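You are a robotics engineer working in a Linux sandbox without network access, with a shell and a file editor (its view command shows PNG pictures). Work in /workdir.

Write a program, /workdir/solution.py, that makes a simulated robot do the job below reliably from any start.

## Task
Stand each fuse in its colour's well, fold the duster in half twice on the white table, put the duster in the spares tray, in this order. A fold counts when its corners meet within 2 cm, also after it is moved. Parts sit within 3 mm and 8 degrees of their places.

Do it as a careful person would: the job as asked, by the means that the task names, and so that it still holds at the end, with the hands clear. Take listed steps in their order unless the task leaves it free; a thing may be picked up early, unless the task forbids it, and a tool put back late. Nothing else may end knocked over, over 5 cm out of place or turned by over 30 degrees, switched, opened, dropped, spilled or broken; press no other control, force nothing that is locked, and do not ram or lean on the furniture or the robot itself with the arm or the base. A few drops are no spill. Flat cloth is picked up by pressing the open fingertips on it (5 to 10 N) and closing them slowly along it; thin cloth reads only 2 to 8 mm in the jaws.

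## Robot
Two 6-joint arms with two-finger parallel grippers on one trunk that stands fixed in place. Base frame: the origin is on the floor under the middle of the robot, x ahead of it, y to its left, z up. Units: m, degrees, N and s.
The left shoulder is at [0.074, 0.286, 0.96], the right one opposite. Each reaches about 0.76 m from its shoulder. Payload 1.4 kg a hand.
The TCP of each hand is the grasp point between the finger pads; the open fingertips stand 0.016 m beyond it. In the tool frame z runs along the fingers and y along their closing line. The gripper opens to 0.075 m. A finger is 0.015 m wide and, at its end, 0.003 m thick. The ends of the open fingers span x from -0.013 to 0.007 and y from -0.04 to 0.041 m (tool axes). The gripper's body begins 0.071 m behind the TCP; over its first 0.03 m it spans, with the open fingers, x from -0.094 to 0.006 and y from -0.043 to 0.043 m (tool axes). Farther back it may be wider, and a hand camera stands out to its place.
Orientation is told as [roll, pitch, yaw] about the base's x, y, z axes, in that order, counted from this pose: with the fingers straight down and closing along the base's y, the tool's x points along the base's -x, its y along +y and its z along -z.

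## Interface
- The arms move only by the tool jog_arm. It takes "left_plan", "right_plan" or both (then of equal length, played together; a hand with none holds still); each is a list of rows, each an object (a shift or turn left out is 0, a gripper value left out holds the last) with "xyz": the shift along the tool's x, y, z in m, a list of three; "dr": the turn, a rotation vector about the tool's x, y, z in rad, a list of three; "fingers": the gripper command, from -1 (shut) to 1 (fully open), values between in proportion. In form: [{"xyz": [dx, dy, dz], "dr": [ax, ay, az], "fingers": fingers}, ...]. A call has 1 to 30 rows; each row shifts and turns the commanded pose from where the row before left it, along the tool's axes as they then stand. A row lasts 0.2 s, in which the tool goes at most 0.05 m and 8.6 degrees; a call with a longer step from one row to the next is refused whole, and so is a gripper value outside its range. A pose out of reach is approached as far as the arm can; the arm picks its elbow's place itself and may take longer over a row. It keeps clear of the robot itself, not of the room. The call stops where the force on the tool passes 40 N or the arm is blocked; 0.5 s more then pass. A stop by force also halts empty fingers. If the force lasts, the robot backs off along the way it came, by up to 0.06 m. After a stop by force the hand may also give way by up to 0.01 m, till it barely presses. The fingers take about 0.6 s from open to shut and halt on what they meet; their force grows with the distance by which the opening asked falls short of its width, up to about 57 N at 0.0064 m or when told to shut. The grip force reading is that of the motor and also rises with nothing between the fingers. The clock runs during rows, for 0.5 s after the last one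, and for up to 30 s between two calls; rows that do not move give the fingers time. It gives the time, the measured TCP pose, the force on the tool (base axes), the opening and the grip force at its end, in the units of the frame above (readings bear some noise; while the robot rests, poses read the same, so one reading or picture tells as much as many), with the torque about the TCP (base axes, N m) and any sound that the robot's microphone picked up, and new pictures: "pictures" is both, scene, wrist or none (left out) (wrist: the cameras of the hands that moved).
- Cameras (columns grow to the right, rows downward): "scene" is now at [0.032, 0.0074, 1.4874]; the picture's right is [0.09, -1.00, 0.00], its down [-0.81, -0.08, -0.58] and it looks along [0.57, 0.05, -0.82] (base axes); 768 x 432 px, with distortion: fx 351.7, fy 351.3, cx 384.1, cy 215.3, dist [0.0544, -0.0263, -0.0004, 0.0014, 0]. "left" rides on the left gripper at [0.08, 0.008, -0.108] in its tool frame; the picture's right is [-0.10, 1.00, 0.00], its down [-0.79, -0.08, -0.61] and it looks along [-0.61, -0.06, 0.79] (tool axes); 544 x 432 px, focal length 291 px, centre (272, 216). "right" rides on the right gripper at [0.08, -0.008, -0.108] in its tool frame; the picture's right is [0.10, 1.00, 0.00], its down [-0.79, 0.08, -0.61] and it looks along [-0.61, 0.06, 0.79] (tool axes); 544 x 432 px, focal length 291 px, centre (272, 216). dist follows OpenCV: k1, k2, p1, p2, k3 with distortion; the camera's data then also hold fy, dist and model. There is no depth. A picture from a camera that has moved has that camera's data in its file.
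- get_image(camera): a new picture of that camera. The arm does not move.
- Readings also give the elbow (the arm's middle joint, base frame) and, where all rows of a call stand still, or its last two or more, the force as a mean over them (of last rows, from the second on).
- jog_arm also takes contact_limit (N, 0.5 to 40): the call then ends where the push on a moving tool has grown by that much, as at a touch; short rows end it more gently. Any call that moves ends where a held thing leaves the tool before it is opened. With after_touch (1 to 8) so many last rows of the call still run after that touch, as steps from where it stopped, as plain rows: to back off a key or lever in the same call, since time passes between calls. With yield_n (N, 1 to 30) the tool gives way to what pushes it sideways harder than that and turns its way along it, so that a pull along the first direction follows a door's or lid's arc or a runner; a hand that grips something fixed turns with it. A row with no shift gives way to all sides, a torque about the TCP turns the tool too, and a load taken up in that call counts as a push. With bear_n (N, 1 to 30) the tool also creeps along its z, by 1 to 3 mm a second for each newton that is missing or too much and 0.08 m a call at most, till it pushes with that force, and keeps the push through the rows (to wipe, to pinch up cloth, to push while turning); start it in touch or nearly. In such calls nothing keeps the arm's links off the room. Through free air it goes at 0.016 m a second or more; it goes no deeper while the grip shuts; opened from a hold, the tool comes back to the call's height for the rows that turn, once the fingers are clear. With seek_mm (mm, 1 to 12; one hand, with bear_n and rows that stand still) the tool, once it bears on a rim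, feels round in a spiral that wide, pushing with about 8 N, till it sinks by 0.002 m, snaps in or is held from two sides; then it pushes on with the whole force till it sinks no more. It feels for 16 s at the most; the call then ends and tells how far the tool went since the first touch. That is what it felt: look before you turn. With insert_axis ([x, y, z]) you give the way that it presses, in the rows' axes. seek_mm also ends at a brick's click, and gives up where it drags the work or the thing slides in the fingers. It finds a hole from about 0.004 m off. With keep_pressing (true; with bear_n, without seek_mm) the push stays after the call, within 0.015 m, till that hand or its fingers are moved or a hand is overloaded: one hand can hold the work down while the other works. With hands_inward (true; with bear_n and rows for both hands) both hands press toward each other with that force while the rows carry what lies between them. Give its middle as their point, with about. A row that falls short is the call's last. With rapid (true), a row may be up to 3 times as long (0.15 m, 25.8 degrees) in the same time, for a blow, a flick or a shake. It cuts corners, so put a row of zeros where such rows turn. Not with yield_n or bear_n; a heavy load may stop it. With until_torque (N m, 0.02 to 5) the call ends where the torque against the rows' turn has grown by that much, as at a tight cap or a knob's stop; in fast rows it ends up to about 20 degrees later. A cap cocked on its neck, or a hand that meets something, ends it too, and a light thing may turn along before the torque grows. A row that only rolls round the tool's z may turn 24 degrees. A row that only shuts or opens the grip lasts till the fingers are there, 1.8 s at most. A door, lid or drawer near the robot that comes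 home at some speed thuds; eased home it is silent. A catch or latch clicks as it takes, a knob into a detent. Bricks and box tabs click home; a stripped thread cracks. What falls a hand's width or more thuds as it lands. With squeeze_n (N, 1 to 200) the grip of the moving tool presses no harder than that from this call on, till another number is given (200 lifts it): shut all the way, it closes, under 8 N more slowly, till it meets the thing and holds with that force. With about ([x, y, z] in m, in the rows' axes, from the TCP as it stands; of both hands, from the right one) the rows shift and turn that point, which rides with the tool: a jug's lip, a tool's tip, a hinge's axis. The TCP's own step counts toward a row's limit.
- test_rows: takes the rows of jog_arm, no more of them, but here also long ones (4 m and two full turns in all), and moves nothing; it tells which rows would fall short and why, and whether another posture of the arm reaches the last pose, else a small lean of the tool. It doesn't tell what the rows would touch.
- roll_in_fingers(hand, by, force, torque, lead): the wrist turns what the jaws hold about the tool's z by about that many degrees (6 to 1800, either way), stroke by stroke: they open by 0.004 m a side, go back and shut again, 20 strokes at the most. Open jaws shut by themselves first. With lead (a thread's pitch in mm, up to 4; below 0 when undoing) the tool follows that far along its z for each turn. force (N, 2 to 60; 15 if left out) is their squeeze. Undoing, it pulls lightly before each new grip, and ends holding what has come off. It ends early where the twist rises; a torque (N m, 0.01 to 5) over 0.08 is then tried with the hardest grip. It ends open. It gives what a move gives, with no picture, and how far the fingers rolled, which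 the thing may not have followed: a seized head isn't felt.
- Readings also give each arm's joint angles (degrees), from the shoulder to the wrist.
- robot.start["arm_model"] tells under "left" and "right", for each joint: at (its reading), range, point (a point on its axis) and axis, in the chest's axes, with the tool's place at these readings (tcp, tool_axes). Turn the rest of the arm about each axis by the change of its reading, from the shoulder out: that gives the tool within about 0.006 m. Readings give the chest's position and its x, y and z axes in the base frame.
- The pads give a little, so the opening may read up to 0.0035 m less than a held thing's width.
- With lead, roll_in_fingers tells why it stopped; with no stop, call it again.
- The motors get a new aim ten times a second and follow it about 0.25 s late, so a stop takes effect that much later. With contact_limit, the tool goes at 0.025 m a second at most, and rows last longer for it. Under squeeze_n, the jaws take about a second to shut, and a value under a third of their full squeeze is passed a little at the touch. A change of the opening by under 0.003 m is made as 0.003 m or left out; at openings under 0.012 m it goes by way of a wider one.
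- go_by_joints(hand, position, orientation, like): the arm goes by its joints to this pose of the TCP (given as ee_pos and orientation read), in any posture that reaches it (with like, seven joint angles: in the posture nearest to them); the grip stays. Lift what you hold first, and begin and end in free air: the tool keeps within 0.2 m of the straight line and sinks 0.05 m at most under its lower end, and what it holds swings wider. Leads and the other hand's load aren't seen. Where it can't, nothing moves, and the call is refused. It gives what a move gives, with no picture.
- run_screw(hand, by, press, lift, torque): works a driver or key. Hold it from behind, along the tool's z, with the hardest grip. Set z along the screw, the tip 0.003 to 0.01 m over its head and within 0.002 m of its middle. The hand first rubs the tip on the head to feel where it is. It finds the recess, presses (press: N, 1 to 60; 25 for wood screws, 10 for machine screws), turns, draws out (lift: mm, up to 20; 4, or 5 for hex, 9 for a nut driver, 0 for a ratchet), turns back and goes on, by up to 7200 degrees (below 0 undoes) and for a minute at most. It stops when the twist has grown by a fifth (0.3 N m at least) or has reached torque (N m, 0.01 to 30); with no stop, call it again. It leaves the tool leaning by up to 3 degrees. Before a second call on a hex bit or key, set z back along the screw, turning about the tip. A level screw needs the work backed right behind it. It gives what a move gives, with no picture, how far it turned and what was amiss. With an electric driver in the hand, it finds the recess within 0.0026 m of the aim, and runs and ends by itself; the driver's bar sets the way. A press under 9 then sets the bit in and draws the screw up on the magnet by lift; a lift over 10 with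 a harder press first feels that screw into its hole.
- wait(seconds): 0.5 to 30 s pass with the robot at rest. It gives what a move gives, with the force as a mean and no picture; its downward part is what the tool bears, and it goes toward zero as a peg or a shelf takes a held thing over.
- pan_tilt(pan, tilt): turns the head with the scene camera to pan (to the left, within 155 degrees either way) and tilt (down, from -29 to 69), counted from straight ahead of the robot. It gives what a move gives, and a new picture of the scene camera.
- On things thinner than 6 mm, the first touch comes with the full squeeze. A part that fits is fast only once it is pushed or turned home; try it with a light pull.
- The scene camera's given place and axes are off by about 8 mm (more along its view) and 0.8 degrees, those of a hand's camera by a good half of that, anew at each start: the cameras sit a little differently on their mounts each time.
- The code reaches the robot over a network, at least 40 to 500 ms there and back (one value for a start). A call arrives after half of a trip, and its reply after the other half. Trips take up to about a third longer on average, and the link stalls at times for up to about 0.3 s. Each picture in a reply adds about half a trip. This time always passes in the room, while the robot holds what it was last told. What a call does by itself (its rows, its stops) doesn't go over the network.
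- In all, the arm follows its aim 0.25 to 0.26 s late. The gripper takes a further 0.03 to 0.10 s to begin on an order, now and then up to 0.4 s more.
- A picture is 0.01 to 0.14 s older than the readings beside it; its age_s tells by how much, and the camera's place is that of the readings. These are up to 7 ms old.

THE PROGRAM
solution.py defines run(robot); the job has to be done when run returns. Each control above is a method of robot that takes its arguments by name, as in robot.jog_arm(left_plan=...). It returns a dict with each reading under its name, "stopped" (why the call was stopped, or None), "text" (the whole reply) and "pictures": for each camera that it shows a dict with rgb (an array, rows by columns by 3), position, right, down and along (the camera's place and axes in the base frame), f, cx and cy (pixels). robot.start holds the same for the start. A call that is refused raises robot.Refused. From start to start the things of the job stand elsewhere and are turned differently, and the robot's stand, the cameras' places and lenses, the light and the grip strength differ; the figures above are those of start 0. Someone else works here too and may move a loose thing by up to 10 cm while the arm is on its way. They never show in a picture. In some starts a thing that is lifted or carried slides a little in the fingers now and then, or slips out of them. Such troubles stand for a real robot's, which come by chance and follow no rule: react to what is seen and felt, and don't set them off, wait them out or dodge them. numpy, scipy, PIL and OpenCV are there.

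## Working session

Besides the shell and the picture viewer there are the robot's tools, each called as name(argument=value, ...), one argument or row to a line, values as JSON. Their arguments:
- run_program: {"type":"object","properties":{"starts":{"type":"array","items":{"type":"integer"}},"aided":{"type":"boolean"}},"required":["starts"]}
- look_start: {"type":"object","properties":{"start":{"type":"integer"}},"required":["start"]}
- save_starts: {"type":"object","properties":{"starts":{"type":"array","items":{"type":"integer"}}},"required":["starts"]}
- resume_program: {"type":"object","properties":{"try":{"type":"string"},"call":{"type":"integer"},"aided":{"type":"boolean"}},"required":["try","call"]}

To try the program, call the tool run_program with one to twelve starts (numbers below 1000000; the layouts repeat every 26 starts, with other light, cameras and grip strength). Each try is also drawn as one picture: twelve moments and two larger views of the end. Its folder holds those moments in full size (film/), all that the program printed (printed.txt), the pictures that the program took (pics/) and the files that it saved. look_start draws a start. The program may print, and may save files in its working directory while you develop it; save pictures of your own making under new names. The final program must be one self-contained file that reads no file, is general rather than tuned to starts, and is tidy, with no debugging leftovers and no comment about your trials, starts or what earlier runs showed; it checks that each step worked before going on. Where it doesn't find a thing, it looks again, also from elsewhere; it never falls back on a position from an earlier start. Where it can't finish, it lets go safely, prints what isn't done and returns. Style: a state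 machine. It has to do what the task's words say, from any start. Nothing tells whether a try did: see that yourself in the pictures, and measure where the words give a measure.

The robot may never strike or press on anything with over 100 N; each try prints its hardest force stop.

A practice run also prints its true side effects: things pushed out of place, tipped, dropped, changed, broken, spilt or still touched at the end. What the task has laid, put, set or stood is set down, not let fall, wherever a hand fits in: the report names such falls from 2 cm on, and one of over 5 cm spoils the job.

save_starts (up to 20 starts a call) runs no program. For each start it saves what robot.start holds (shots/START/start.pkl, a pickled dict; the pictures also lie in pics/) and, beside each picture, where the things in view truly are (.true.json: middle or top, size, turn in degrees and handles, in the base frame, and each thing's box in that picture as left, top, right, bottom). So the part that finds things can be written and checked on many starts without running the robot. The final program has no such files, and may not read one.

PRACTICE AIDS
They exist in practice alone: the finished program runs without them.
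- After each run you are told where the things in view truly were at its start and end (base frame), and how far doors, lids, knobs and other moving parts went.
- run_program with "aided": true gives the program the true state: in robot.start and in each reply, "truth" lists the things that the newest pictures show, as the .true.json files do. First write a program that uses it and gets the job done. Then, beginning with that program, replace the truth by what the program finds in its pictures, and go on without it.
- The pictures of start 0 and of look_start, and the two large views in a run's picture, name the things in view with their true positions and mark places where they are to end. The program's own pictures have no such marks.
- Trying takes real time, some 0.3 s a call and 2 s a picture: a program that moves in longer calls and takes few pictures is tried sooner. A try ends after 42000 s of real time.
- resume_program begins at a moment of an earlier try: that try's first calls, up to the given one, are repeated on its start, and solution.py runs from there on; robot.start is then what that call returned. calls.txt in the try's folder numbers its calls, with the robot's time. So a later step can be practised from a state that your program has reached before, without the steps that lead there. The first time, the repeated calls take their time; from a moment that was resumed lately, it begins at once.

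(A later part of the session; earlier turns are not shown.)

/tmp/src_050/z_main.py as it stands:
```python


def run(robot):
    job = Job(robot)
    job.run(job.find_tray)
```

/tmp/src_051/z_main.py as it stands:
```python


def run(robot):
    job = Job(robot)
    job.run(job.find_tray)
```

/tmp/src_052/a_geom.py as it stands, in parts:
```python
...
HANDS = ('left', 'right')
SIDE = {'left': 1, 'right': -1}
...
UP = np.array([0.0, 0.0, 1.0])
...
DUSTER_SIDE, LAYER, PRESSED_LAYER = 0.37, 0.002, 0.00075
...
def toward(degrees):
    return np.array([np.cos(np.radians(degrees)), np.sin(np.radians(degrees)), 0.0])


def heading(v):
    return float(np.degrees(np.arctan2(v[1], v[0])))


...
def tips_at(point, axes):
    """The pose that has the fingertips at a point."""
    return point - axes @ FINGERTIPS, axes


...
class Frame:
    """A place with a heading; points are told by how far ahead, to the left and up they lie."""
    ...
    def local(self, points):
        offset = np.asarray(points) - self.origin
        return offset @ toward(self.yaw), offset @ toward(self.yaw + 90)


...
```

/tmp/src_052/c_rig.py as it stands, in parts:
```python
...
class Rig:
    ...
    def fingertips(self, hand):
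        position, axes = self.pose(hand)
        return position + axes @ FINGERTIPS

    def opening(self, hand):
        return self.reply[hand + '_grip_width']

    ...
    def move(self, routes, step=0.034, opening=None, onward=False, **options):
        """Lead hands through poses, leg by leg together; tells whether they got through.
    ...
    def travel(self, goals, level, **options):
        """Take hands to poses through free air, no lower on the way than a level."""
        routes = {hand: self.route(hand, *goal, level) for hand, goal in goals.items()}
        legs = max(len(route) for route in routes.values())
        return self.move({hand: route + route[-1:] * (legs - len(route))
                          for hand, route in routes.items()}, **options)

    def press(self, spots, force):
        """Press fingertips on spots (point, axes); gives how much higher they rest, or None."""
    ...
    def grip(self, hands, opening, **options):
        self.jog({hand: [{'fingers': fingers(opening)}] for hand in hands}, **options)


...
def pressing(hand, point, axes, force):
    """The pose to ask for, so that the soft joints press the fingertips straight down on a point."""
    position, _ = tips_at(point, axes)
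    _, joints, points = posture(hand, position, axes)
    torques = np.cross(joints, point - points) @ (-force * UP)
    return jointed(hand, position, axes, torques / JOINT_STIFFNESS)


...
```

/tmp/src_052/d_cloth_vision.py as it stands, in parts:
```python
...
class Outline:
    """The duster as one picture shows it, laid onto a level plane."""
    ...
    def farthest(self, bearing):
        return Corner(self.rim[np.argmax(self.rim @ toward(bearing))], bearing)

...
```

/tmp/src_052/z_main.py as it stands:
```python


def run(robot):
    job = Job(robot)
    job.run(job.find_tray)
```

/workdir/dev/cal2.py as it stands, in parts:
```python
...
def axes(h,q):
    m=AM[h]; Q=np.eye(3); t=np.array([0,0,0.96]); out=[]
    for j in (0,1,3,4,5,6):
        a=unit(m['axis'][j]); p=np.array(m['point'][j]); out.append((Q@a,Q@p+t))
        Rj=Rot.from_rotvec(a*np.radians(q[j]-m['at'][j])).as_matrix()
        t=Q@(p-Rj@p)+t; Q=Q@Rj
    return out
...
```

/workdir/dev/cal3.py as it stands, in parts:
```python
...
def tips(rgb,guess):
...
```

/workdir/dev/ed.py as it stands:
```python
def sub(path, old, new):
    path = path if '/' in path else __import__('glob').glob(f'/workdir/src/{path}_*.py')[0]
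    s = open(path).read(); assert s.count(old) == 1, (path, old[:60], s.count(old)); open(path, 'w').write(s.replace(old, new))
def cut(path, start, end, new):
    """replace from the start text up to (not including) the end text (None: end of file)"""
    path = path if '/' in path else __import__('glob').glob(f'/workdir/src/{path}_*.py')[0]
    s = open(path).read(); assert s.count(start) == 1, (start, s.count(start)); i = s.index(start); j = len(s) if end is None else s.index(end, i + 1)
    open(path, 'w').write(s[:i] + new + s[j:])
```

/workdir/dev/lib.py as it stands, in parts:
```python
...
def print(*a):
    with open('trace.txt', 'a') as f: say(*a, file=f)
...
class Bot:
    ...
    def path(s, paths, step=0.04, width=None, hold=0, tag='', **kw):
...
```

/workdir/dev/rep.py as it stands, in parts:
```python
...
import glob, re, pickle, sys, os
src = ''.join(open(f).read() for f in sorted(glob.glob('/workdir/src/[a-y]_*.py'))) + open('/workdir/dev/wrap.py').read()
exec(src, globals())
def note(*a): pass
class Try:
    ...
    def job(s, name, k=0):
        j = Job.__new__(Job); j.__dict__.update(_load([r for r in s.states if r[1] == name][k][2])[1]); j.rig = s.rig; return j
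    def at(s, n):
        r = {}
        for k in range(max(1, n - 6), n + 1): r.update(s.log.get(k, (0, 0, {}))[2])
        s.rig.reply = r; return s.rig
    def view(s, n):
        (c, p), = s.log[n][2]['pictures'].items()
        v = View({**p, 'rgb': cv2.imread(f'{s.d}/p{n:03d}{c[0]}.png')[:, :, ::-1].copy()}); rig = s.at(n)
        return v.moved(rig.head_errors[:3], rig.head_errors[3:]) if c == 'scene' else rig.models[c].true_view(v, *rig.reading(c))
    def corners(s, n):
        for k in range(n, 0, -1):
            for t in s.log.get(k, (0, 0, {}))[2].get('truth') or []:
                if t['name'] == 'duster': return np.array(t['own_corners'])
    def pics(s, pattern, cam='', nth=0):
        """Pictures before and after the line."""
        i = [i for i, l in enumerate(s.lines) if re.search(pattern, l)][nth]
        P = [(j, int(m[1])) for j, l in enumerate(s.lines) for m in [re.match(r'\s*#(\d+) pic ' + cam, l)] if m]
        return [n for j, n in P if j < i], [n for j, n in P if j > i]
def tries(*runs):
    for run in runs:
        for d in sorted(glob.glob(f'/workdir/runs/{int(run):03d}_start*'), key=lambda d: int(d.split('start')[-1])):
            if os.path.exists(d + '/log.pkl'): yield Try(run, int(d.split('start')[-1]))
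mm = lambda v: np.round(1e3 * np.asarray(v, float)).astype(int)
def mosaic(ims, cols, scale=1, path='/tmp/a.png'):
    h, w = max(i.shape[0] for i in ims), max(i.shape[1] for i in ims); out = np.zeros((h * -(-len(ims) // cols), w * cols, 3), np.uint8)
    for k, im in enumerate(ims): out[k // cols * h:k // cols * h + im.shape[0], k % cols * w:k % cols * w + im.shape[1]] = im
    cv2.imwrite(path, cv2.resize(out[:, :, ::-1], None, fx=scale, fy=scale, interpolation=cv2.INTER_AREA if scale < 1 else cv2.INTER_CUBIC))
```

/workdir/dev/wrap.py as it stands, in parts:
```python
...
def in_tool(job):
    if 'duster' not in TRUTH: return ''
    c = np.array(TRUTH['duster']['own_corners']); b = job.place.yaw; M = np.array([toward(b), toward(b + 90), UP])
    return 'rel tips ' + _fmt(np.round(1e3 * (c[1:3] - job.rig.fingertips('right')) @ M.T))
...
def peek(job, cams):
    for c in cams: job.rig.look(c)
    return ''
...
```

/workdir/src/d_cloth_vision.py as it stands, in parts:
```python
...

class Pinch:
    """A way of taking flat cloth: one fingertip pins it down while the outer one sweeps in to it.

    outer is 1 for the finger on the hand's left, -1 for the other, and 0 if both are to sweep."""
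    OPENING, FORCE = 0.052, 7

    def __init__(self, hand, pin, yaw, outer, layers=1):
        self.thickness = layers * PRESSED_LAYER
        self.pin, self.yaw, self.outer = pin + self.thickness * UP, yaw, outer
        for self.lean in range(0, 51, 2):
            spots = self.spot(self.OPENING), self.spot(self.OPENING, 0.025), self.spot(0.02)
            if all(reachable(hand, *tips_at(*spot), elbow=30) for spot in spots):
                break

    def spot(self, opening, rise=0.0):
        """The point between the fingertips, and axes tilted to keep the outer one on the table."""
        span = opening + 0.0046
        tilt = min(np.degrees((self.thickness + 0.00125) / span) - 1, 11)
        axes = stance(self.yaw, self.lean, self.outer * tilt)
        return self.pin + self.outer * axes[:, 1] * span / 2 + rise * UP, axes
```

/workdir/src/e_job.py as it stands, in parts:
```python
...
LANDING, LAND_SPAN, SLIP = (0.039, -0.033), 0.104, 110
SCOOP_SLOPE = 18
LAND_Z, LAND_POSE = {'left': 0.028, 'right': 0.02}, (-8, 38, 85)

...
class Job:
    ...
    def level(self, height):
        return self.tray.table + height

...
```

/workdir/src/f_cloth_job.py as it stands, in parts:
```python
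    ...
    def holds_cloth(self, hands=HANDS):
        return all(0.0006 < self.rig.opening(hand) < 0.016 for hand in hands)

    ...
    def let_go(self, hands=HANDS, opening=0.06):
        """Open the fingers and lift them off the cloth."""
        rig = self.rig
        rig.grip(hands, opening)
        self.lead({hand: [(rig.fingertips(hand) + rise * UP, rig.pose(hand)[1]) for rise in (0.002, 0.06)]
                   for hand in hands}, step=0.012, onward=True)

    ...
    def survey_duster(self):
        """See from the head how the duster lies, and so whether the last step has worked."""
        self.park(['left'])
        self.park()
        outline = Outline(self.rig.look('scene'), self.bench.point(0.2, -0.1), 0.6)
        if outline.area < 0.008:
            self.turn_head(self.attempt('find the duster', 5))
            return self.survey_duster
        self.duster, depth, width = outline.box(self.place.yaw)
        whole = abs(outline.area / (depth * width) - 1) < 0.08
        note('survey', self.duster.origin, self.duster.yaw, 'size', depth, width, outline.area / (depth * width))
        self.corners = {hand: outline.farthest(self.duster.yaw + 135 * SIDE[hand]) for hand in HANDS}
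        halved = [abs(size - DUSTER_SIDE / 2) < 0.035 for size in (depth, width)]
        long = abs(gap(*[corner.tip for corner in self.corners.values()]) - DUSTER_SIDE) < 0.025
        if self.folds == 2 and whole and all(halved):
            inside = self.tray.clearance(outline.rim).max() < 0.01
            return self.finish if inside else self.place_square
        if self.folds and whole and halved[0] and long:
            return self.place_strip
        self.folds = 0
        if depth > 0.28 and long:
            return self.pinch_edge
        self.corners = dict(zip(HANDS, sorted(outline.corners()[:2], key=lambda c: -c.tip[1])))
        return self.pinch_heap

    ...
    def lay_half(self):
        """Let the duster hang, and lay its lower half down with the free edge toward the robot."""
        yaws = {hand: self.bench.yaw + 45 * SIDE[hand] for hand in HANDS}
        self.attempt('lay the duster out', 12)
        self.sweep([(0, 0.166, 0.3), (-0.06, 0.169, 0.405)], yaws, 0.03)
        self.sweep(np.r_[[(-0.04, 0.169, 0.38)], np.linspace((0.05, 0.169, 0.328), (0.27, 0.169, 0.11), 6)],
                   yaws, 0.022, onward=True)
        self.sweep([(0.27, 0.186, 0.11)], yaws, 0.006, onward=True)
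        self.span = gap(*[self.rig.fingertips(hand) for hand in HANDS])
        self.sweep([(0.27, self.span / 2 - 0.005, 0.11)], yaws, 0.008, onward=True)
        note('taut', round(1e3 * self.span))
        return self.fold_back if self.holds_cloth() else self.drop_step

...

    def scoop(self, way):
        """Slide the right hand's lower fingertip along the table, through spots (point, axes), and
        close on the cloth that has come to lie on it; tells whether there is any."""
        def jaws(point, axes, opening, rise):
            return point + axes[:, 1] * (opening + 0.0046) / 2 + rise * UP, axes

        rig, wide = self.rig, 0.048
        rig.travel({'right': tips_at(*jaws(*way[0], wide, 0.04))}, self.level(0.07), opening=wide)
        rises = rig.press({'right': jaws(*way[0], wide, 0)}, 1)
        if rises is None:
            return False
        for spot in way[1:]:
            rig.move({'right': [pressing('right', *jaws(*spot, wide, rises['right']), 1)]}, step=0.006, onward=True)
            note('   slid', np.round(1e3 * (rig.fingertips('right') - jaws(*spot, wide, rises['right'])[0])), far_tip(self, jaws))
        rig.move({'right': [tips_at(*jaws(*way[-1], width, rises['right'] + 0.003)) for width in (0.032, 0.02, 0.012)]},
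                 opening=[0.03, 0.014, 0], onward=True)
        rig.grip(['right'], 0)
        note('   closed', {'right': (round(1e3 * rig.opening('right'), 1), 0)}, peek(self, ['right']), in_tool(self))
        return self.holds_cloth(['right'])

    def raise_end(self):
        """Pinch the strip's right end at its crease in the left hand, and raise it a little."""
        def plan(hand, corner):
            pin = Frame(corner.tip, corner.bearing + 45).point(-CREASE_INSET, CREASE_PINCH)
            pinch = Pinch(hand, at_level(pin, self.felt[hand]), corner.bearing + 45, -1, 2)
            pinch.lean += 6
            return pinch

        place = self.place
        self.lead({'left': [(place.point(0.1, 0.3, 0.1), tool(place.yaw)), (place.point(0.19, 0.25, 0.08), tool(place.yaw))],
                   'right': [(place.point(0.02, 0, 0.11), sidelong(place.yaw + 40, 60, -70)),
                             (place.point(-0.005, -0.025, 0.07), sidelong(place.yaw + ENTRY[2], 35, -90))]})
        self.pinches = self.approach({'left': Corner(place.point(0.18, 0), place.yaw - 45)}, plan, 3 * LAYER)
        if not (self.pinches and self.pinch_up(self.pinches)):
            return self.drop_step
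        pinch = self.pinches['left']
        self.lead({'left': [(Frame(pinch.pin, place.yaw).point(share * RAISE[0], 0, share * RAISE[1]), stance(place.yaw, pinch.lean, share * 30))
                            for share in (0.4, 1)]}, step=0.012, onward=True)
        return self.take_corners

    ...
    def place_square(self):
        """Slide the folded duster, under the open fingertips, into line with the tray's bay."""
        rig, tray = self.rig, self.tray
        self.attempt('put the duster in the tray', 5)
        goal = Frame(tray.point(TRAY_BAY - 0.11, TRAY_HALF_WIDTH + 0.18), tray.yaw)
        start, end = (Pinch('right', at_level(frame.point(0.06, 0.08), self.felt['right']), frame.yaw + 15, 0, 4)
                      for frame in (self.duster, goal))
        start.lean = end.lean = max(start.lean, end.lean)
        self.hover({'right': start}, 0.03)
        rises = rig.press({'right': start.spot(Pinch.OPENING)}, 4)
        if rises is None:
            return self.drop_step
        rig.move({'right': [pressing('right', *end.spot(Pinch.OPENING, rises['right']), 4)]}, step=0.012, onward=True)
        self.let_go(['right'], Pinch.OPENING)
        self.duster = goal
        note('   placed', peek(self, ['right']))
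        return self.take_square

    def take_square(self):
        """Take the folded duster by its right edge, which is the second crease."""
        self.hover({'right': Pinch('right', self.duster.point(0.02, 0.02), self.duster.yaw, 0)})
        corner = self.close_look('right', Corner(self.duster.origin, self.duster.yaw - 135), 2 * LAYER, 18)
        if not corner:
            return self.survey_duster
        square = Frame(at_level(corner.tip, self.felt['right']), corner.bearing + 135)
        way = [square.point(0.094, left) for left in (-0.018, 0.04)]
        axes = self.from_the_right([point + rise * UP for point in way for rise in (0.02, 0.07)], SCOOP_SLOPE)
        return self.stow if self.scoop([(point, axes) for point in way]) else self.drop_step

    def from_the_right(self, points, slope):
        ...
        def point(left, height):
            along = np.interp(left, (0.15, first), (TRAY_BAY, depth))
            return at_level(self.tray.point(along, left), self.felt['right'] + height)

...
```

View /tmp/a.png

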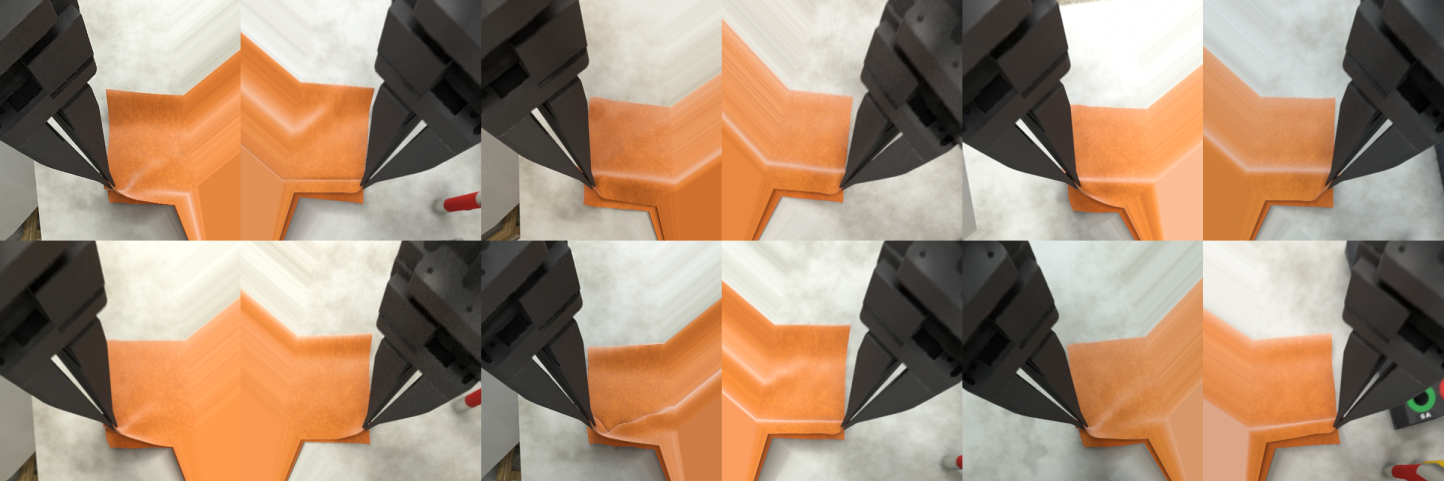

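```bash
cd /workdir && cat > /tmp/t.py <<'EOF'
import sys; sys.path.insert(0,'/workdir/dev')
from rep import *
for T in tries(53):
    j=T.job('fold_back'); b,a=T.pics('^laid','s'); n0,n1,n2=b[-1],a[0],a[1]
    o=Outline(T.view(n0),j.bench.point(0.1,0),0.35,0.001); tips={h:T.rig.fingertips(h) for h in HANDS}
    sc={h:o.farthest(j.bench.yaw+135*SIDE[h]).tip for h in HANDS}
    u=T.trace[T.trace.index('\nlaid'):]
    cl={h:np.array(re.search(r'corner %s \(\[(.*?)\]'%h,u)[1].split(),float)/1e3 for h in HANDS}
    c0,c=T.corners(n0),T.corners(n2); y=heading(c[3]-c[2])-90; B=j.bench
    print(T.start,'scene',[mm(B.local(tips[h])[0]-B.local(sc[h])[0]) for h in HANDS],'close',[mm(B.local(tips[h])[0]-B.local(cl[h])[0]) for h in HANDS],'z',[mm(tips[h][2]-j.felt[h]) for h in HANDS],
      'true',[(mm(B.local(c0[p])[0]-B.local(c0[q])[0]),mm(c0[p,2]-.74)) for p,q in((0,3),(1,2))],'free',[mm(B.local(c0[q])[0]) for q in (3,2)],'L',mm(Frame(c[3],y).local(c[0])),'R',mm(Frame(c[2],y).local(c[1])),mm(j.span))
EOF
python /tmp/t.py | sed 's/np.int64//g; s/array//g; s/[()]//g'
```

```text
339 scene [236, 259] close [244, 273] z [109, 110] true [254, 128, 254, 123] free [21, 10] L [-15   4] R [-10   5] 348
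341 scene [172, 234] close [190, 243] z [105, 116] true [190, 119, 238, 127] free [72, 30] L [7 3] R [0 8] 345
342 scene [178, 204] close [187, 211] z [114, 123] true [193, 135, 198, 139] free [81, 68] L [7 8] R [6 6] 338
343 scene [218, 235] close [238, 258] z [112, 125] true [240, 134, 253, 140] free [49, 31] L [-2  7] R [7 3] 337
344 scene [231, 250] close [245, 266] z [107, 122] true [248, 131, 253, 137] free [39, 19] L [-31  -8] R [-8  5] 350
346 scene [247, 258] close [250, 271] z [111, 117] true [261, 117, 261, 126] free [16, 12] L [-2  5] R [2 8] 343
347 scene [221, 251] close [235, 269] z [106, 123] true [234, 128, 259, 135] free [42, 25] L [2 5] R [ 1 13] 334
349 scene [219, 220] close [221, 225] z [107, 111] true [220, 126, 208, 125] free [49, 59] L [ 1 -1] R [3 9] 338
350 scene [229, 246] close [234, 261] z [111, 121] true [236, 134, 245, 134] free [54, 40] L [-7  3] R [3 8] 332
352 scene [219, 246] close [236, 266] z [111, 111] true [236, 132, 249, 125] free [56, 35] L [0 7] R [6 5] 332
356 scene [206, 253] close [222, 273] z [114, 117] true [227, 136, 254, 129] free [73, 21] L [-6  7] R [0 6] 350
357 scene [214, 236] close [219, 253] z [113, 127] true [238, 117, 249, 133] free [41, 18] L [3 7] R [7 5] 346
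```

```bash
cd /workdir && cat > /tmp/t.py <<'EOF'
import sys; sys.path.insert(0,'/workdir/dev')
from rep import *
R=[]
for T in tries(52,53):
    if 'fold_over' not in T.trace: continue
    j=T.job('take_corners'); P=j.place; M=np.array([toward(P.yaw),toward(P.yaw+90),UP])
    b,a=T.pics('take_corners'); flat_=T.corners(b[-1])[2]; raised=T.corners(a[0])[2]; lt=T.at(a[0]).fingertips('left')
    end=np.array(re.search(r'   end \[(.*?)\]',T.trace)[1].split(),float)
    n=T.pics('fold_over')[0][-1]; closed=T.corners(n)[2]; rt=T.at(n).fingertips('right')
    c=T.corners(T.pics('alone','s')[1][0])
    row=np.r_[mm(M@(flat_-P.origin))[:2],mm(M@(raised-flat_)),mm(M@(raised-lt))[:2],mm(M@(end-raised))[:2],mm(M@(closed-raised))[:2],mm(M@(closed-rt)),mm(M@(c[2]-c[3]))[:2]]; R.append(row)
    print(T.start,'flat%4d%4d  raise%4d%4d%4d  rel-left%5d%4d  seen%4d%4d  push%4d%4d  grip%4d%4d%4d  final%4d%4d'%tuple(row))
R=np.array(R); print(R.mean(0).round(),R.std(0).round(1)); print(np.corrcoef(R[:,-4],R[:,-1])[0,1],np.polyfit(R[:,-4],R[:,-1],1),np.corrcoef(R[:,-5],R[:,-2])[0,1],np.polyfit(R[:,-5],R[:,-2],1))
EOF
python /tmp/t.py
```

```text
313 flat  -1  -6  raise  18  -3   0  rel-left -134 -59  seen  -1   3  push  -4  13  grip -29 -25  14  final  -6  11
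315 flat  -1  -1  raise  14  -7   0  rel-left -141 -53  seen   2   0  push  -2  11  grip -31 -22  10  final   1  11
316 flat   5 -14  raise  22  -6   0  rel-left -124 -64  seen  -8  10  push -17  24  grip -36 -19  12  final  -6 -13
317 flat   5  -8  raise  20  -9   6  rel-left -130 -70  seen  -3   7  push  -2  10  grip -27 -30  14  final   1   8
318 flat  -1  -9  raise  18  -9   2  rel-left -135 -67  seen   3   0  push  -1  12  grip -33 -23  14  final   6  14
320 flat   7 -13  raise  15  -5   0  rel-left -133 -61  seen  -3   7  push  -3  13  grip -25 -27  12  final   4   5
321 flat   9   3  raise  20  -8   2  rel-left -130 -57  seen  -3  -4  push  -3  15  grip -28 -17  15  final  -4  17
323 flat   2   5  raise  18  -7   0  rel-left -124 -49  seen  -6 -12  push  -9  23  grip -33  -1  15  final -51  -3
324 flat  15 -13  raise  30 -11   0  rel-left -109 -75  seen  -8   4  push -13  23  grip -34 -15   2  final -12 -18
326 flat   4 -12  raise  31 -15   0  rel-left -107 -65  seen -13  12  push  -9  32  grip -21 -12   3  final  -1   5
330 flat   3  -5  raise  19  -8   0  rel-left -133 -63  seen  -4   4  push  -1  11  grip -24 -27  14  final  -5   2
331 flat -13  -2  raise  28 -16  -6  rel-left -154 -73  seen  10   4  push  -6  19  grip -45 -19  16  final   2  -4
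339 flat   7   0  raise  22 -13   0  rel-left -132 -56  seen   1  -7  push  -3  12  grip -30 -17  14  final -15   1
341 flat   4  -3  raise  17  -6   0  rel-left -139 -55  seen   4  -3  push  -4  11  grip -33 -20  13  final   5   2
342 flat   7  -9  raise  26 -16   6  rel-left -125 -64  seen   9   1  push  -3  17  grip -42 -18  19  final -13   0
343 flat  21 -14  raise  21  -7   4  rel-left -127 -71  seen -13  15  push  -1  11  grip -15 -38  21  final -10  30
344 flat  17  -8  raise  17  -8   0  rel-left -132 -61  seen  -5   9  push  -2  11  grip -23 -31  23  final -31 -15
346 flat   5 -12  raise  16  -6   0  rel-left -133 -62  seen  -2   0  push  -5  16  grip -29 -19  13  final  -4   6
347 flat  18 -10  raise  16  -4   0  rel-left -126 -59  seen -12   4  push  -4  11  grip -17 -30  14  final  -3  24
349 flat  10  -3  raise  26 -12   4  rel-left -120 -55  seen  -5  -5  push -10  27  grip -38  -5  16  final -19 -29
350 flat  21 -17  raise  21 -13  17  rel-left -114 -72  seen -17  41  push  -2  13  grip -12 -64  20  final  -8  36
352 flat  18 -20  raise  19  -6   0  rel-left -119 -70  seen -17  17  push  -5  18  grip -15 -34  14  final  -5  11
356 flat  10 -11  raise  14  -7   0  rel-left -131 -65  seen  -8   8  push  -3  10  grip -20 -33   8  final  -4  12
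357 flat  -7 -10  raise  14  -5   0  rel-left -146 -64  seen   7   6  push  -4  13  grip -37 -26  17  final   4  23
[   7.   -8.   20.   -9.    1. -129.  -63.   -4.    5.   -5.   16.  -28.  -24.   14.   -7.    6.] [ 8.4  6.1  4.8  3.7  4.  10.5  6.7  7.3 10.1  3.9  5.9  8.5 12.   4.7 12.3 14.8]
-0.6725116186124969 [ -0.829  -14.0905] 0.02616234379247465 [ 0.0379 -6.1804]
```

```bash
cd /workdir && cat > /tmp/t.py <<'EOF'
import sys; sys.path.insert(0,'/workdir/dev')
from rep import *
R=[]
def cl(u,h):
    m=re.search(r'corner %s \(\[(.*?)\]'%h,u); return np.array(m[1].split(),float)/1e3 if m else np.full(3,np.nan)
for T in tries(52,53):
    if 'fold_over' not in T.trace: continue
    j=T.job('place_strip'); P=j.place; M=np.array([toward(P.yaw),toward(P.yaw+90),UP])
    u=T.trace[T.trace.index('place_strip'):]; off=cl(u,'right')-j.corners['right'].tip
    u=T.trace[T.trace.index('fold_over'):]; u=u[:u.index('aimed')]
    n=T.pics('stack','s')[0][-1]; tips=T.at(n).fingertips('right'); stack=np.array(re.search(r'stack \[(.*?)\]',u)[1].split(),float); close=cl(u,'right')
    n2=T.pics('landed')[0][-1]; t2=T.at(n2).fingertips('right'); c2=T.corners(n2); c1=T.corners(n)
    c=T.corners(T.pics('alone','s')[1][0])
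    row=np.r_[1e3*(M@off)[:2],1e3*(M@(stack+off-tips))[:2],1e3*(M@(close-tips))[:2],1e3*(tips[2]-j.felt['right']),1e3*(M@(c2[3]-c1[3]))[:2],1e3*(M@(t2-close))[:2],1e3*(M@(c2[2]-c2[3])),mm(M@(c[2]-c[3]))[:2]]; R.append(row)
    print(T.start,'off%4.0f%4.0f  Dscene%4.0f%4.0f  Dclose%4.0f%4.0f z%4.0f moved%4.0f%4.0f  tips%4.0f%4.0f  landed%4.0f%4.0f%4.0f  final%4d%4d'%tuple(row))
R=np.array(R); print(np.nanmean(R,0).round(),np.nanstd(R,0).round(1)); ok=~np.isnan(R).any(1)
for k in (3,5): print(np.corrcoef(R[ok,k],R[ok,-1])[0,1],np.polyfit(R[ok,k],R[ok,-1],1))
EOF
python /tmp/t.py
```

```text
313 off -11  -2  Dscene -16 254  Dclose -24 249 z 157 moved  -2  -9  tips  41 -27  landed   5  -4  51  final  -6  11
315 off  -8  -1  Dscene -18 258  Dclose -25 265 z 157 moved  -4  -6  tips  40 -30  landed  14  -4  47  final   1  11
316 off -10  -1  Dscene -38 262  Dclose -37 274 z 155 moved  -0  -5  tips  41 -27  landed   5 -18  50  final  -6 -13
317 off -10   4  Dscene -14 243  Dclose -18 244 z 157 moved  -1 -12  tips  43 -27  landed   8  -7  52  final   1   8
318 off  -4  -2  Dscene -15 244  Dclose -19 262 z 157 moved  -3  -7  tips  41 -27  landed  14   2  38  final   6  14
320 off  -6   2  Dscene -23 249  Dclose -25 258 z 156 moved  -1  -4  tips  40 -29  landed  10  -5  48  final   4   5
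321 off  -9  -7  Dscene -25 256  Dclose -31 271 z 159 moved  -1  -5  tips  43 -29  landed   2  -1  42  final  -4  17
323 off   1  -7  Dscene -14 259  Dclose -16 258 z 157 moved   0  -7  tips  46 -26  landed -20   5  56  final -51  -3
324 off  -5   2  Dscene -24 267  Dclose -29 277 z 156 moved  -1  -4  tips  44 -28  landed   3 -25  52  final -12 -18
326 off  -8  -0  Dscene -25 250  Dclose -32 264 z 153 moved  -0  -1  tips  43 -30  landed  12 -27  36  final  -1   5
330 off  -4  -4  Dscene -22 252  Dclose -27 262 z 155 moved   1  -0  tips  42 -27  landed   9 -10  50  final  -5   2
331 off -12  -2  Dscene  -5 248  Dclose  -8 258 z 154 moved  -6 -13  tips  40 -28  landed   9 -12  44  final   2  -4
339 off  -9  -4  Dscene -21 249  Dclose -19 257 z 155 moved  -0  -1  tips  42 -31  landed  -5  -9  49  final -15   1
341 off  -9   4  Dscene -14 242  Dclose -16 245 z 157 moved  -1  -8  tips  41 -31  landed  15 -10  41  final   5   2
342 off  -4  -4  Dscene -40 254  Dclose -48 266 z 158 moved   1  -0  tips  46 -30  landed   3 -15  57  final -13   0
343 off -21  -7  Dscene -23 251  Dclose -32 256 z 157 moved  -3 -12  tips  40 -33  landed   8  -9  47  final -10  30
344 off -14  -4  Dscene -58 240  Dclose -55 253 z 155 moved   1   2  tips  41 -31  landed -20 -26  48  final -31 -15
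346 off  -5  -0  Dscene -25 252  Dclose -33 257 z 160 moved  -0  -5  tips  41 -32  landed   8  -7  50  final  -4   6
347 off -13  -1  Dscene -21 249  Dclose -33 258 z 159 moved  -3  -8  tips  40 -31  landed  16   4  36  final  -3  24
349 off  -2  -2  Dscene -23 262  Dclose -29 268 z 159 moved   1  -1  tips  47 -30  landed  -2 -21  54  final -19 -29
350 off  -7  -1  Dscene -47 229  Dclose -54 243 z 154 moved  -2  -4  tips  44 -33  landed   5  17  58  final  -8  36
352 off -10  -5  Dscene -21 258  Dclose -30 268 z 155 moved  -2  -9  tips  43 -30  landed   9  -5  50  final  -5  11
356 off  -9  -0  Dscene -27 255  Dclose -33 263 z 155 moved  -2  -7  tips  41 -28  landed   8   1  50  final  -4  12
357 off -14   0  Dscene -27 255  Dclose -31 263 z 158 moved  -3 -11  tips  43 -29  landed  16  -3  48  final   4  23
[ -8.  -2. -24. 252. -29. 260. 156.  -1.  -6.  42. -29.   5.  -8.  48.  -7.   6.] [ 4.5  3.1 11.3  8.  11.1  8.8  1.8  1.7  4.   1.9  1.9  9.3 10.4  5.9 12.3 14.8]
-0.44406757924872414 [ -0.8223 212.5908]
-0.37609526843520147 [ -0.6323 170.0152]
```

```bash
cd /workdir; for r in 50 51 52; do python dev/sum.py $r | grep -B1 -A1 'SQ' | grep SQ | sed 's/ *SQ //; s/0([^)]*) 1([^)]*) //' | paste - - | cut -c1-150; done
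```

```text
207x200 2(-32,-11,4) top22 =41 2 	204x189 2(-35,-1,23) top34 =42
199x204 2(-24,1,4) top23 =34 1.9 	200x194 2(-29,1,19) top37 =34
203x194 2(2,-8,-2) top30 =37 2 	200x200 2(-6,-20,-4) top30 =44
204x195 2(-21,-18,4) top20 =31 6 	202x195 2(-31,-7,1) top39 =34
205x193 2(-29,-14,5) top19 =37 5.6 	200x195 2(-32,-3,4) top37 =38
224x212 2(-103,-9,3) top25 =105	
196x189 2(-17,8,8) top24 =20 3.1 	191x193 2(-15,3,7) top39 =18
195x192 2(-18,-3,1) top34 =24 1.9 	195x188 2(-24,-2,-1) top28 =25
197x189 2(-16,-8,3) top27 =18 4.2 	199x194 2(-19,-6,3) top28 =20
200x194 2(-17,3,0) top23 =17 6.2 	196x198 2(-16,2,1) top29 =18
198x191 2(-22,2,6) top21 =23 5.9 	193x195 2(-21,0,3) top31 =21
198x191 2(-26,-3,8) top23 =27 1.9 	198x191 2(-30,-2,14) top31 =33
190x190 2(-2,14,4) top23 =16 5.3 	188x195 2(-4,1,5) top38 =6
192x189 2(0,21,-3) top24 =21 5 	189x193 2(2,5,2) top35 =12
207x189 2(-33,-44,2) top25 =55 4 	212x207 2(-56,-40,1) top33 =69
193x194 2(-6,11,12) top21 =17 2.6 	188x197 2(-5,1,9) top36 =10
194x187 2(1,11,4) top28 =12 5.9 	176x195 2(0,2,12) top37 =12
194x194 2(-6,-13,2) top26 =24 6.2 	194x197 2(-13,-4,6) top43 =17
190x185 2(1,8,12) top27 =14 5.7 	191x194 2(-2,1,11) top46 =11
209x188 2(6,14,3) top22 =25 3.8 	200x193 2(5,4,3) top27 =24
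192x189 2(4,5,15) top21 =16 5.7 	188x193 2(1,4,12) top34 =13
195x194 2(-4,17,-1) top25 =17 1.8 	195x197 2(7,8,7) top29 =21
194x193 2(-51,-3,5) top35 =51 4.1 	196x197 2(-11,1,6) top41 =24
202x190 2(-12,-18,6) top30 =29 1.8 	194x207 2(-30,-35,3) top30 =47
192x192 2(-1,5,8) top23 =11 3.7 	187x196 2(0,2,6) top36 =6
202x190 2(-5,2,3) top27 =14 2.9 	202x196 2(5,9,5) top33 =20
197x187 2(2,-4,16) top37 =38 1.9 	202x200 2(-2,-17,-1) top35 =44
```

```bash
cd /workdir && cat > /tmp/t.py <<'EOF'
import sys; sys.path.insert(0,'/workdir/dev')
from rep import *
R=[]; ims=[]
for T in tries(52,53):
    if 'take_square' not in T.trace: continue
    j=T.job('take_square'); P=j.tray; M=np.array([toward(P.yaw),toward(P.yaw+90),UP])
    a=T.pics('take_square')[1]; c0,c1=T.corners(a[0]),T.corners(a[1]); r=T.at(a[2]); tips=r.fingertips('right'); jaw=r.opening('right')
    u=T.trace[T.trace.index('take_square'):]; m=re.search(r'corner right \(\[(.*?)\], \[.*?\], (\S+),',u); cc=np.array(m[1].split(),float)/1e3
    R.append((round(1e3*jaw,1),T.start,'moved',mm(M@(c1[3]-c0[3]))[:2],mm(M@(c1[2]-c0[2]))[:2],'tips',mm(M@(tips-cc)),'yaw',m[2],re.search('slid (.*)',u)[1],re.findall(r'pressed .*?\(\[(.*?)\]',u[:u.index('slid')])[-1], T.view(a[1]).rgb[::-1,::-1][130:432,200:544]))
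R.sort(key=lambda r:r[:2])
for r in R: print(*r[:-1]); im=r[-1].copy(); cv2.putText(im,f'{r[1]} {r[0]}',(2,22),0,0.8,(0,0,255),2); ims.append(im)
mosaic(ims,6,0.7)
EOF
python /tmp/t.py
```

```text
0.0 341 moved [-7 17] [-7 17] tips [84 66 11] yaw 15 [4 -3 1]  -0.4 0.1 -0
0.0 343 moved [-4 17] [-5 17] tips [98 47 11] yaw 3 [3 -3 0]  1.8 -1.4 0.3
1.8 321 moved [-5 22] [-5 22] tips [91 42 17] yaw 0 [3 -2 -0]  2.5 0.2 7.3
1.8 324 moved [-2 30] [-1 31] tips [96 40 21] yaw -3 [1 -0 -0]  3.2 2.8 6.5
1.9 331 moved [ 3 24] [ 3 24] tips [94 42 13] yaw 0 [5 -3 1]  1.5 -0.1 1.7
2.0 349 moved [-8 15] [-6 14] tips [101  37  14] yaw -3 [5 -2 1]  1.1 0.6 2.5
2.2 347 moved [-5 15] [-5 15] tips [92 52 12] yaw 6 [4 -5 1]  -0.2 0.2 1
2.4 352 moved [-6 14] [-8 14] tips [97 47 14] yaw 3 [6 -4 0]  2.7 1.3 4
2.6 313 moved [-4 17] [-4 17] tips [89 53 16] yaw 6 [3 -1 0]  2.8 1.5 1.8
2.7 357 moved [-2 16] [-3 17] tips [96 45 11] yaw 3 [1 -4 -0]  4.3 -1.8 1
2.9 330 moved [ 4 24] [ 5 24] tips [99 30 12] yaw -9 [0 0 1]  1.5 0.1 0.4
3.7 326 moved [-4 16] [-4 16] tips [93 39 16] yaw -3 [6 -3 1]  2.1 0.1 5.1
3.8 318 moved [0 0] [0 1] tips [86 52 10] yaw 6 [3 -3 0]  0.6 -0.4 -1.2
4.1 323 moved [0 0] [-1  1] tips [92 40 15] yaw 0 [4 -5 0]  0.9 0.5 3.8
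4.2 356 moved [0 1] [0 0] tips [103  35  13] yaw -3 [7 -6 0]  1.3 0 1.5
5.3 339 moved [0 0] [0 0] tips [98 43 10] yaw 0 [2 -3 0]  1 0.8 0.3
5.3 344 moved [0 0] [0 1] tips [92 55  8] yaw 9 [5 -2 0]  0.5 0.9 -2.1
5.7 317 moved [0 0] [0 0] tips [89 47 11] yaw 3 [1 -2 0]  0.5 -0.6 -0.6
5.7 320 moved [0 0] [0 0] tips [95 39 17] yaw -3 [2 -1 -1]  2.2 2.4 4.6
5.9 315 moved [-2  4] [-2  4] tips [76 63 11] yaw 18 [6 -8 1]  0.4 0.4 0.9
5.9 342 moved [0 0] [0 0] tips [92 53 14] yaw 6 [4 -3 0]  1.6 1.5 3.8
6.2 316 moved [0 0] [0 0] tips [90 45 14] yaw 3 [4 -3 -0]  1.8 1.6 4.2
6.2 350 moved [-1  0] [0 0] tips [101  38  16] yaw -3 [1 -1 -1]  2.7 1.5 6.2
6.3 346 moved [0 0] [0 0] tips [102  38  17] yaw -3 [3 -2 -1]  3.4 1.5 5.1
```

View /tmp/a.png

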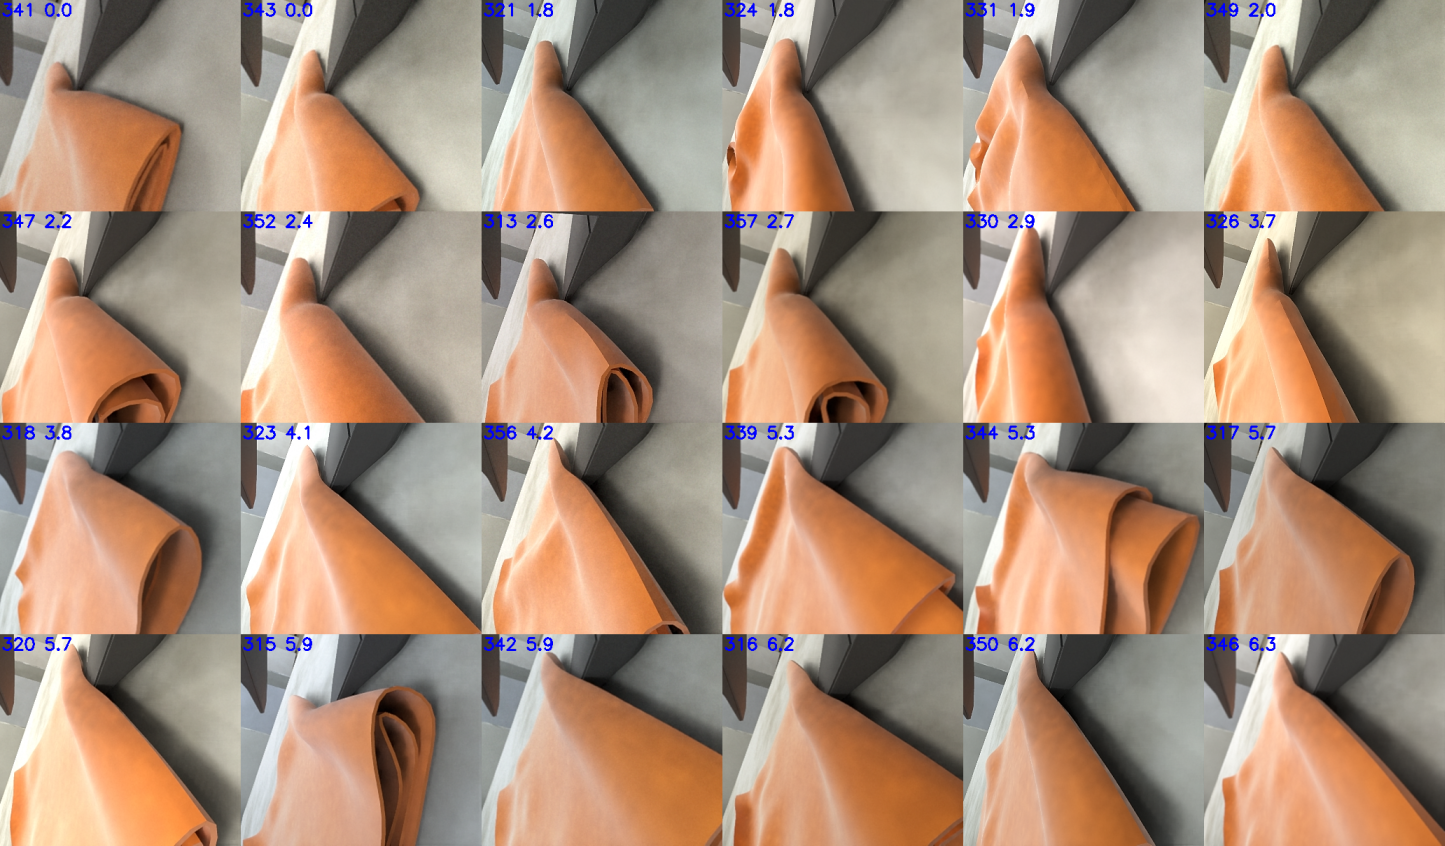

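```bash
cd /workdir && cp -r src /tmp/src_053 && cat dev/ed.py && cd dev && python - <<'EOF'
from ed import *
cut('f','    def scoop(self, way):','    def raise_end(self):','''    def set_finger(self, point, axes, force):
        """Press the right hand's lower fingertip on a point; gives how much higher it rests, or None."""
        self.rig.travel({'right': tips_at(*on_lower_finger(point, axes, SCOOP_OPENING, 0.04))},
                        self.level(0.07), opening=SCOOP_OPENING)
        rises = self.rig.press({'right': on_lower_finger(point, axes, SCOOP_OPENING, 0)}, force)
        return rises and rises['right']

    def scoop(self, way):
        """Slide the right hand's lower fingertip along the table, through spots (point, axes), and
        close on the cloth that has come to lie on it; tells whether there is any."""
        rig, rise = self.rig, self.set_finger(*way[0], 1)
        if rise is None:
            return False
        for spot in way[1:]:
            rig.move({'right': [pressing('right', *on_lower_finger(*spot, SCOOP_OPENING, rise), 1)]},
                     step=0.006, onward=True)
            note('   slid', np.round(1e3 * (rig.fingertips('right') - on_lower_finger(*spot, SCOOP_OPENING, rise)[0])), peek(self, ['right']))
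        rig.move({'right': [tips_at(*on_lower_finger(*way[-1], width, rise + 0.003))
                            for width in (0.032, 0.02, 0.012)]}, opening=[0.03, 0.014, 0], onward=True)
        rig.grip(['right'], 0)
        note('   closed', {'right': (round(1e3 * rig.opening('right'), 1), 0)}, peek(self, ['right', 'scene']), in_tool(self))
        return self.holds_cloth(['right'])

''')
sub('f','''        return self.stow if self.scoop([(point, axes) for point in way]) else self.drop_step
''','''        if self.set_finger(square.point(0.094, IRON[0], 4 * PRESSED_LAYER), axes, IRON[1]) is None:
            return self.drop_step
        note('   ironed', peek(self, ['right']))
        self.let_go(['right'], SCOOP_OPENING)
        note('   ironed', peek(self, ['right']))
        return self.stow if self.scoop([(point, axes) for point in way]) else self.drop_step
''')
sub('e','SCOOP_SLOPE = 18\n','SCOOP_SLOPE, SCOOP_OPENING, IRON = 18, 0.048, (0.026, 5)\n')
sub('d','''class Pinch:
''','''def on_lower_finger(point, axes, opening, rise):
    """The spot between jaws that close upright, when the lower fingertip is over a point."""
    return point + axes[:, 1] * (opening + 0.0046) / 2 + rise * UP, axes


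class Pinch:
''')
EOF
cd .. && python dev/build.py extra=w1 resume=053_start341:take_square,053_start343:take_square,053_start347:take_square stop=stow
```

```text
def sub(path, old, new):
    path = path if '/' in path else __import__('glob').glob(f'/workdir/src/{path}_*.py')[0]
    s = open(path).read(); assert s.count(old) == 1, (path, old[:60], s.count(old)); open(path, 'w').write(s.replace(old, new))
def cut(path, start, end, new):
    """replace from the start text up to (not including) the end text (None: end of file)"""
    path = path if '/' in path else __import__('glob').glob(f'/workdir/src/{path}_*.py')[0]
    s = open(path).read(); assert s.count(start) == 1, (start, s.count(start)); i = s.index(start); j = len(s) if end is None else s.index(end, i + 1)
    open(path, 'w').write(s[:i] + new + s[j:])
resume runs/053_start341 call 148 take_square
resume runs/053_start343 call 147 take_square
resume runs/053_start347 call 146 take_square
1825 lines
```

resume_program(
  try="053_start341",
  call=149,
  aided=true,
)

```text
start 341: the program ran to its end; ended at 341 s after 56 calls; force stops 0; side effects: kit cloth is still touched; picture: runs/054_start341/film.png
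truly, at the start (base frame, m): green spare fuse middle [0.298, -0.284, 0.769], turned -94.0 degrees; red spare fuse middle [0.269, -0.168, 0.769], turned -86.0 degrees; blue spare fuse middle [0.311, -0.423, 0.769], turned -100.0 degrees; yellow spare fuse middle [0.285, -0.218, 0.769], turned -92.0 degrees; white spare fuse middle [0.3, -0.333, 0.769], turned -75.0 degrees; duster middle [0.479, 0.199, 0.762], its own corners [[0.423, 0.288, 0.741], [0.398, 0.16, 0.768], [0.455, 0.098, 0.741], [0.592, 0.312, 0.741]], 29% lying open; white table top [0.527, -0.01, 0.74], turned -86.0 degrees; spares tray top [0.545, -0.31, 0.744], turned -86.0 degrees; spares tray middle [0.514, -0.312, 0.755], turned -86.0 degrees
truly, at the end (base frame, m): green spare fuse middle [0.298, -0.284, 0.769], turned -94.0 degrees; red spare fuse middle [0.269, -0.168, 0.769], turned -86.0 degrees; blue spare fuse middle [0.311, -0.423, 0.769], turned -100.0 degrees; yellow spare fuse middle [0.285, -0.218, 0.769], turned -92.0 degrees; duster middle [0.508, 0.14, 0.745], its own corners [[0.412, 0.216, 0.744], [0.413, 0.212, 0.745], [0.41, 0.211, 0.746], [0.407, 0.212, 0.743]], 25% lying open; white table top [0.527, -0.01, 0.74], turned -86.0 degrees; spares tray top [0.545, -0.31, 0.744], turned -86.0 degrees; spares tray middle [0.514, -0.312, 0.755], turned -86.0 degrees
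Not done: stand the fuses in their wells; fold the duster twice; put the duster in the tray
```

resume_program(
  try="053_start343",
  call=148,
  aided=true,
)

```text
start 343: the program ran to its end; ended at 402 s after 55 calls; force stops 0; side effects: kit cloth is still touched; picture: runs/055_start343/film.png
truly, at the start (base frame, m): green spare fuse middle [0.278, -0.343, 0.769], turned -86.0 degrees; red spare fuse middle [0.401, -0.155, 0.769], turned -119.0 degrees; blue spare fuse middle [0.302, -0.462, 0.769], turned -82.0 degrees; yellow spare fuse middle [0.286, -0.249, 0.769], turned -69.0 degrees; white spare fuse middle [0.277, -0.414, 0.769], turned -82.0 degrees; duster middle [0.454, 0.16, 0.762], its own corners [[0.396, 0.248, 0.741], [0.374, 0.119, 0.768], [0.433, 0.059, 0.741], [0.563, 0.277, 0.741]], 29% lying open; white table top [0.508, -0.048, 0.74], turned -84.0 degrees; spares tray top [0.534, -0.346, 0.744], turned -84.0 degrees; spares tray middle [0.503, -0.35, 0.755], turned -84.0 degrees
truly, at the end (base frame, m): green spare fuse middle [0.278, -0.343, 0.769], turned -86.0 degrees; red spare fuse middle [0.401, -0.155, 0.769], turned -119.0 degrees; blue spare fuse middle [0.302, -0.462, 0.769], turned -82.0 degrees; yellow spare fuse middle [0.286, -0.249, 0.769], turned -69.0 degrees; duster middle [0.473, 0.099, 0.745], its own corners [[0.375, 0.152, 0.743], [0.366, 0.174, 0.741], [0.365, 0.178, 0.741], [0.378, 0.148, 0.741]], 27% lying open; white table top [0.508, -0.048, 0.74], turned -84.0 degrees; spares tray top [0.534, -0.346, 0.744], turned -84.0 degrees; spares tray middle [0.503, -0.35, 0.755], turned -84.0 degrees
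Not done: stand the fuses in their wells; fold the duster twice; put the duster in the tray
```

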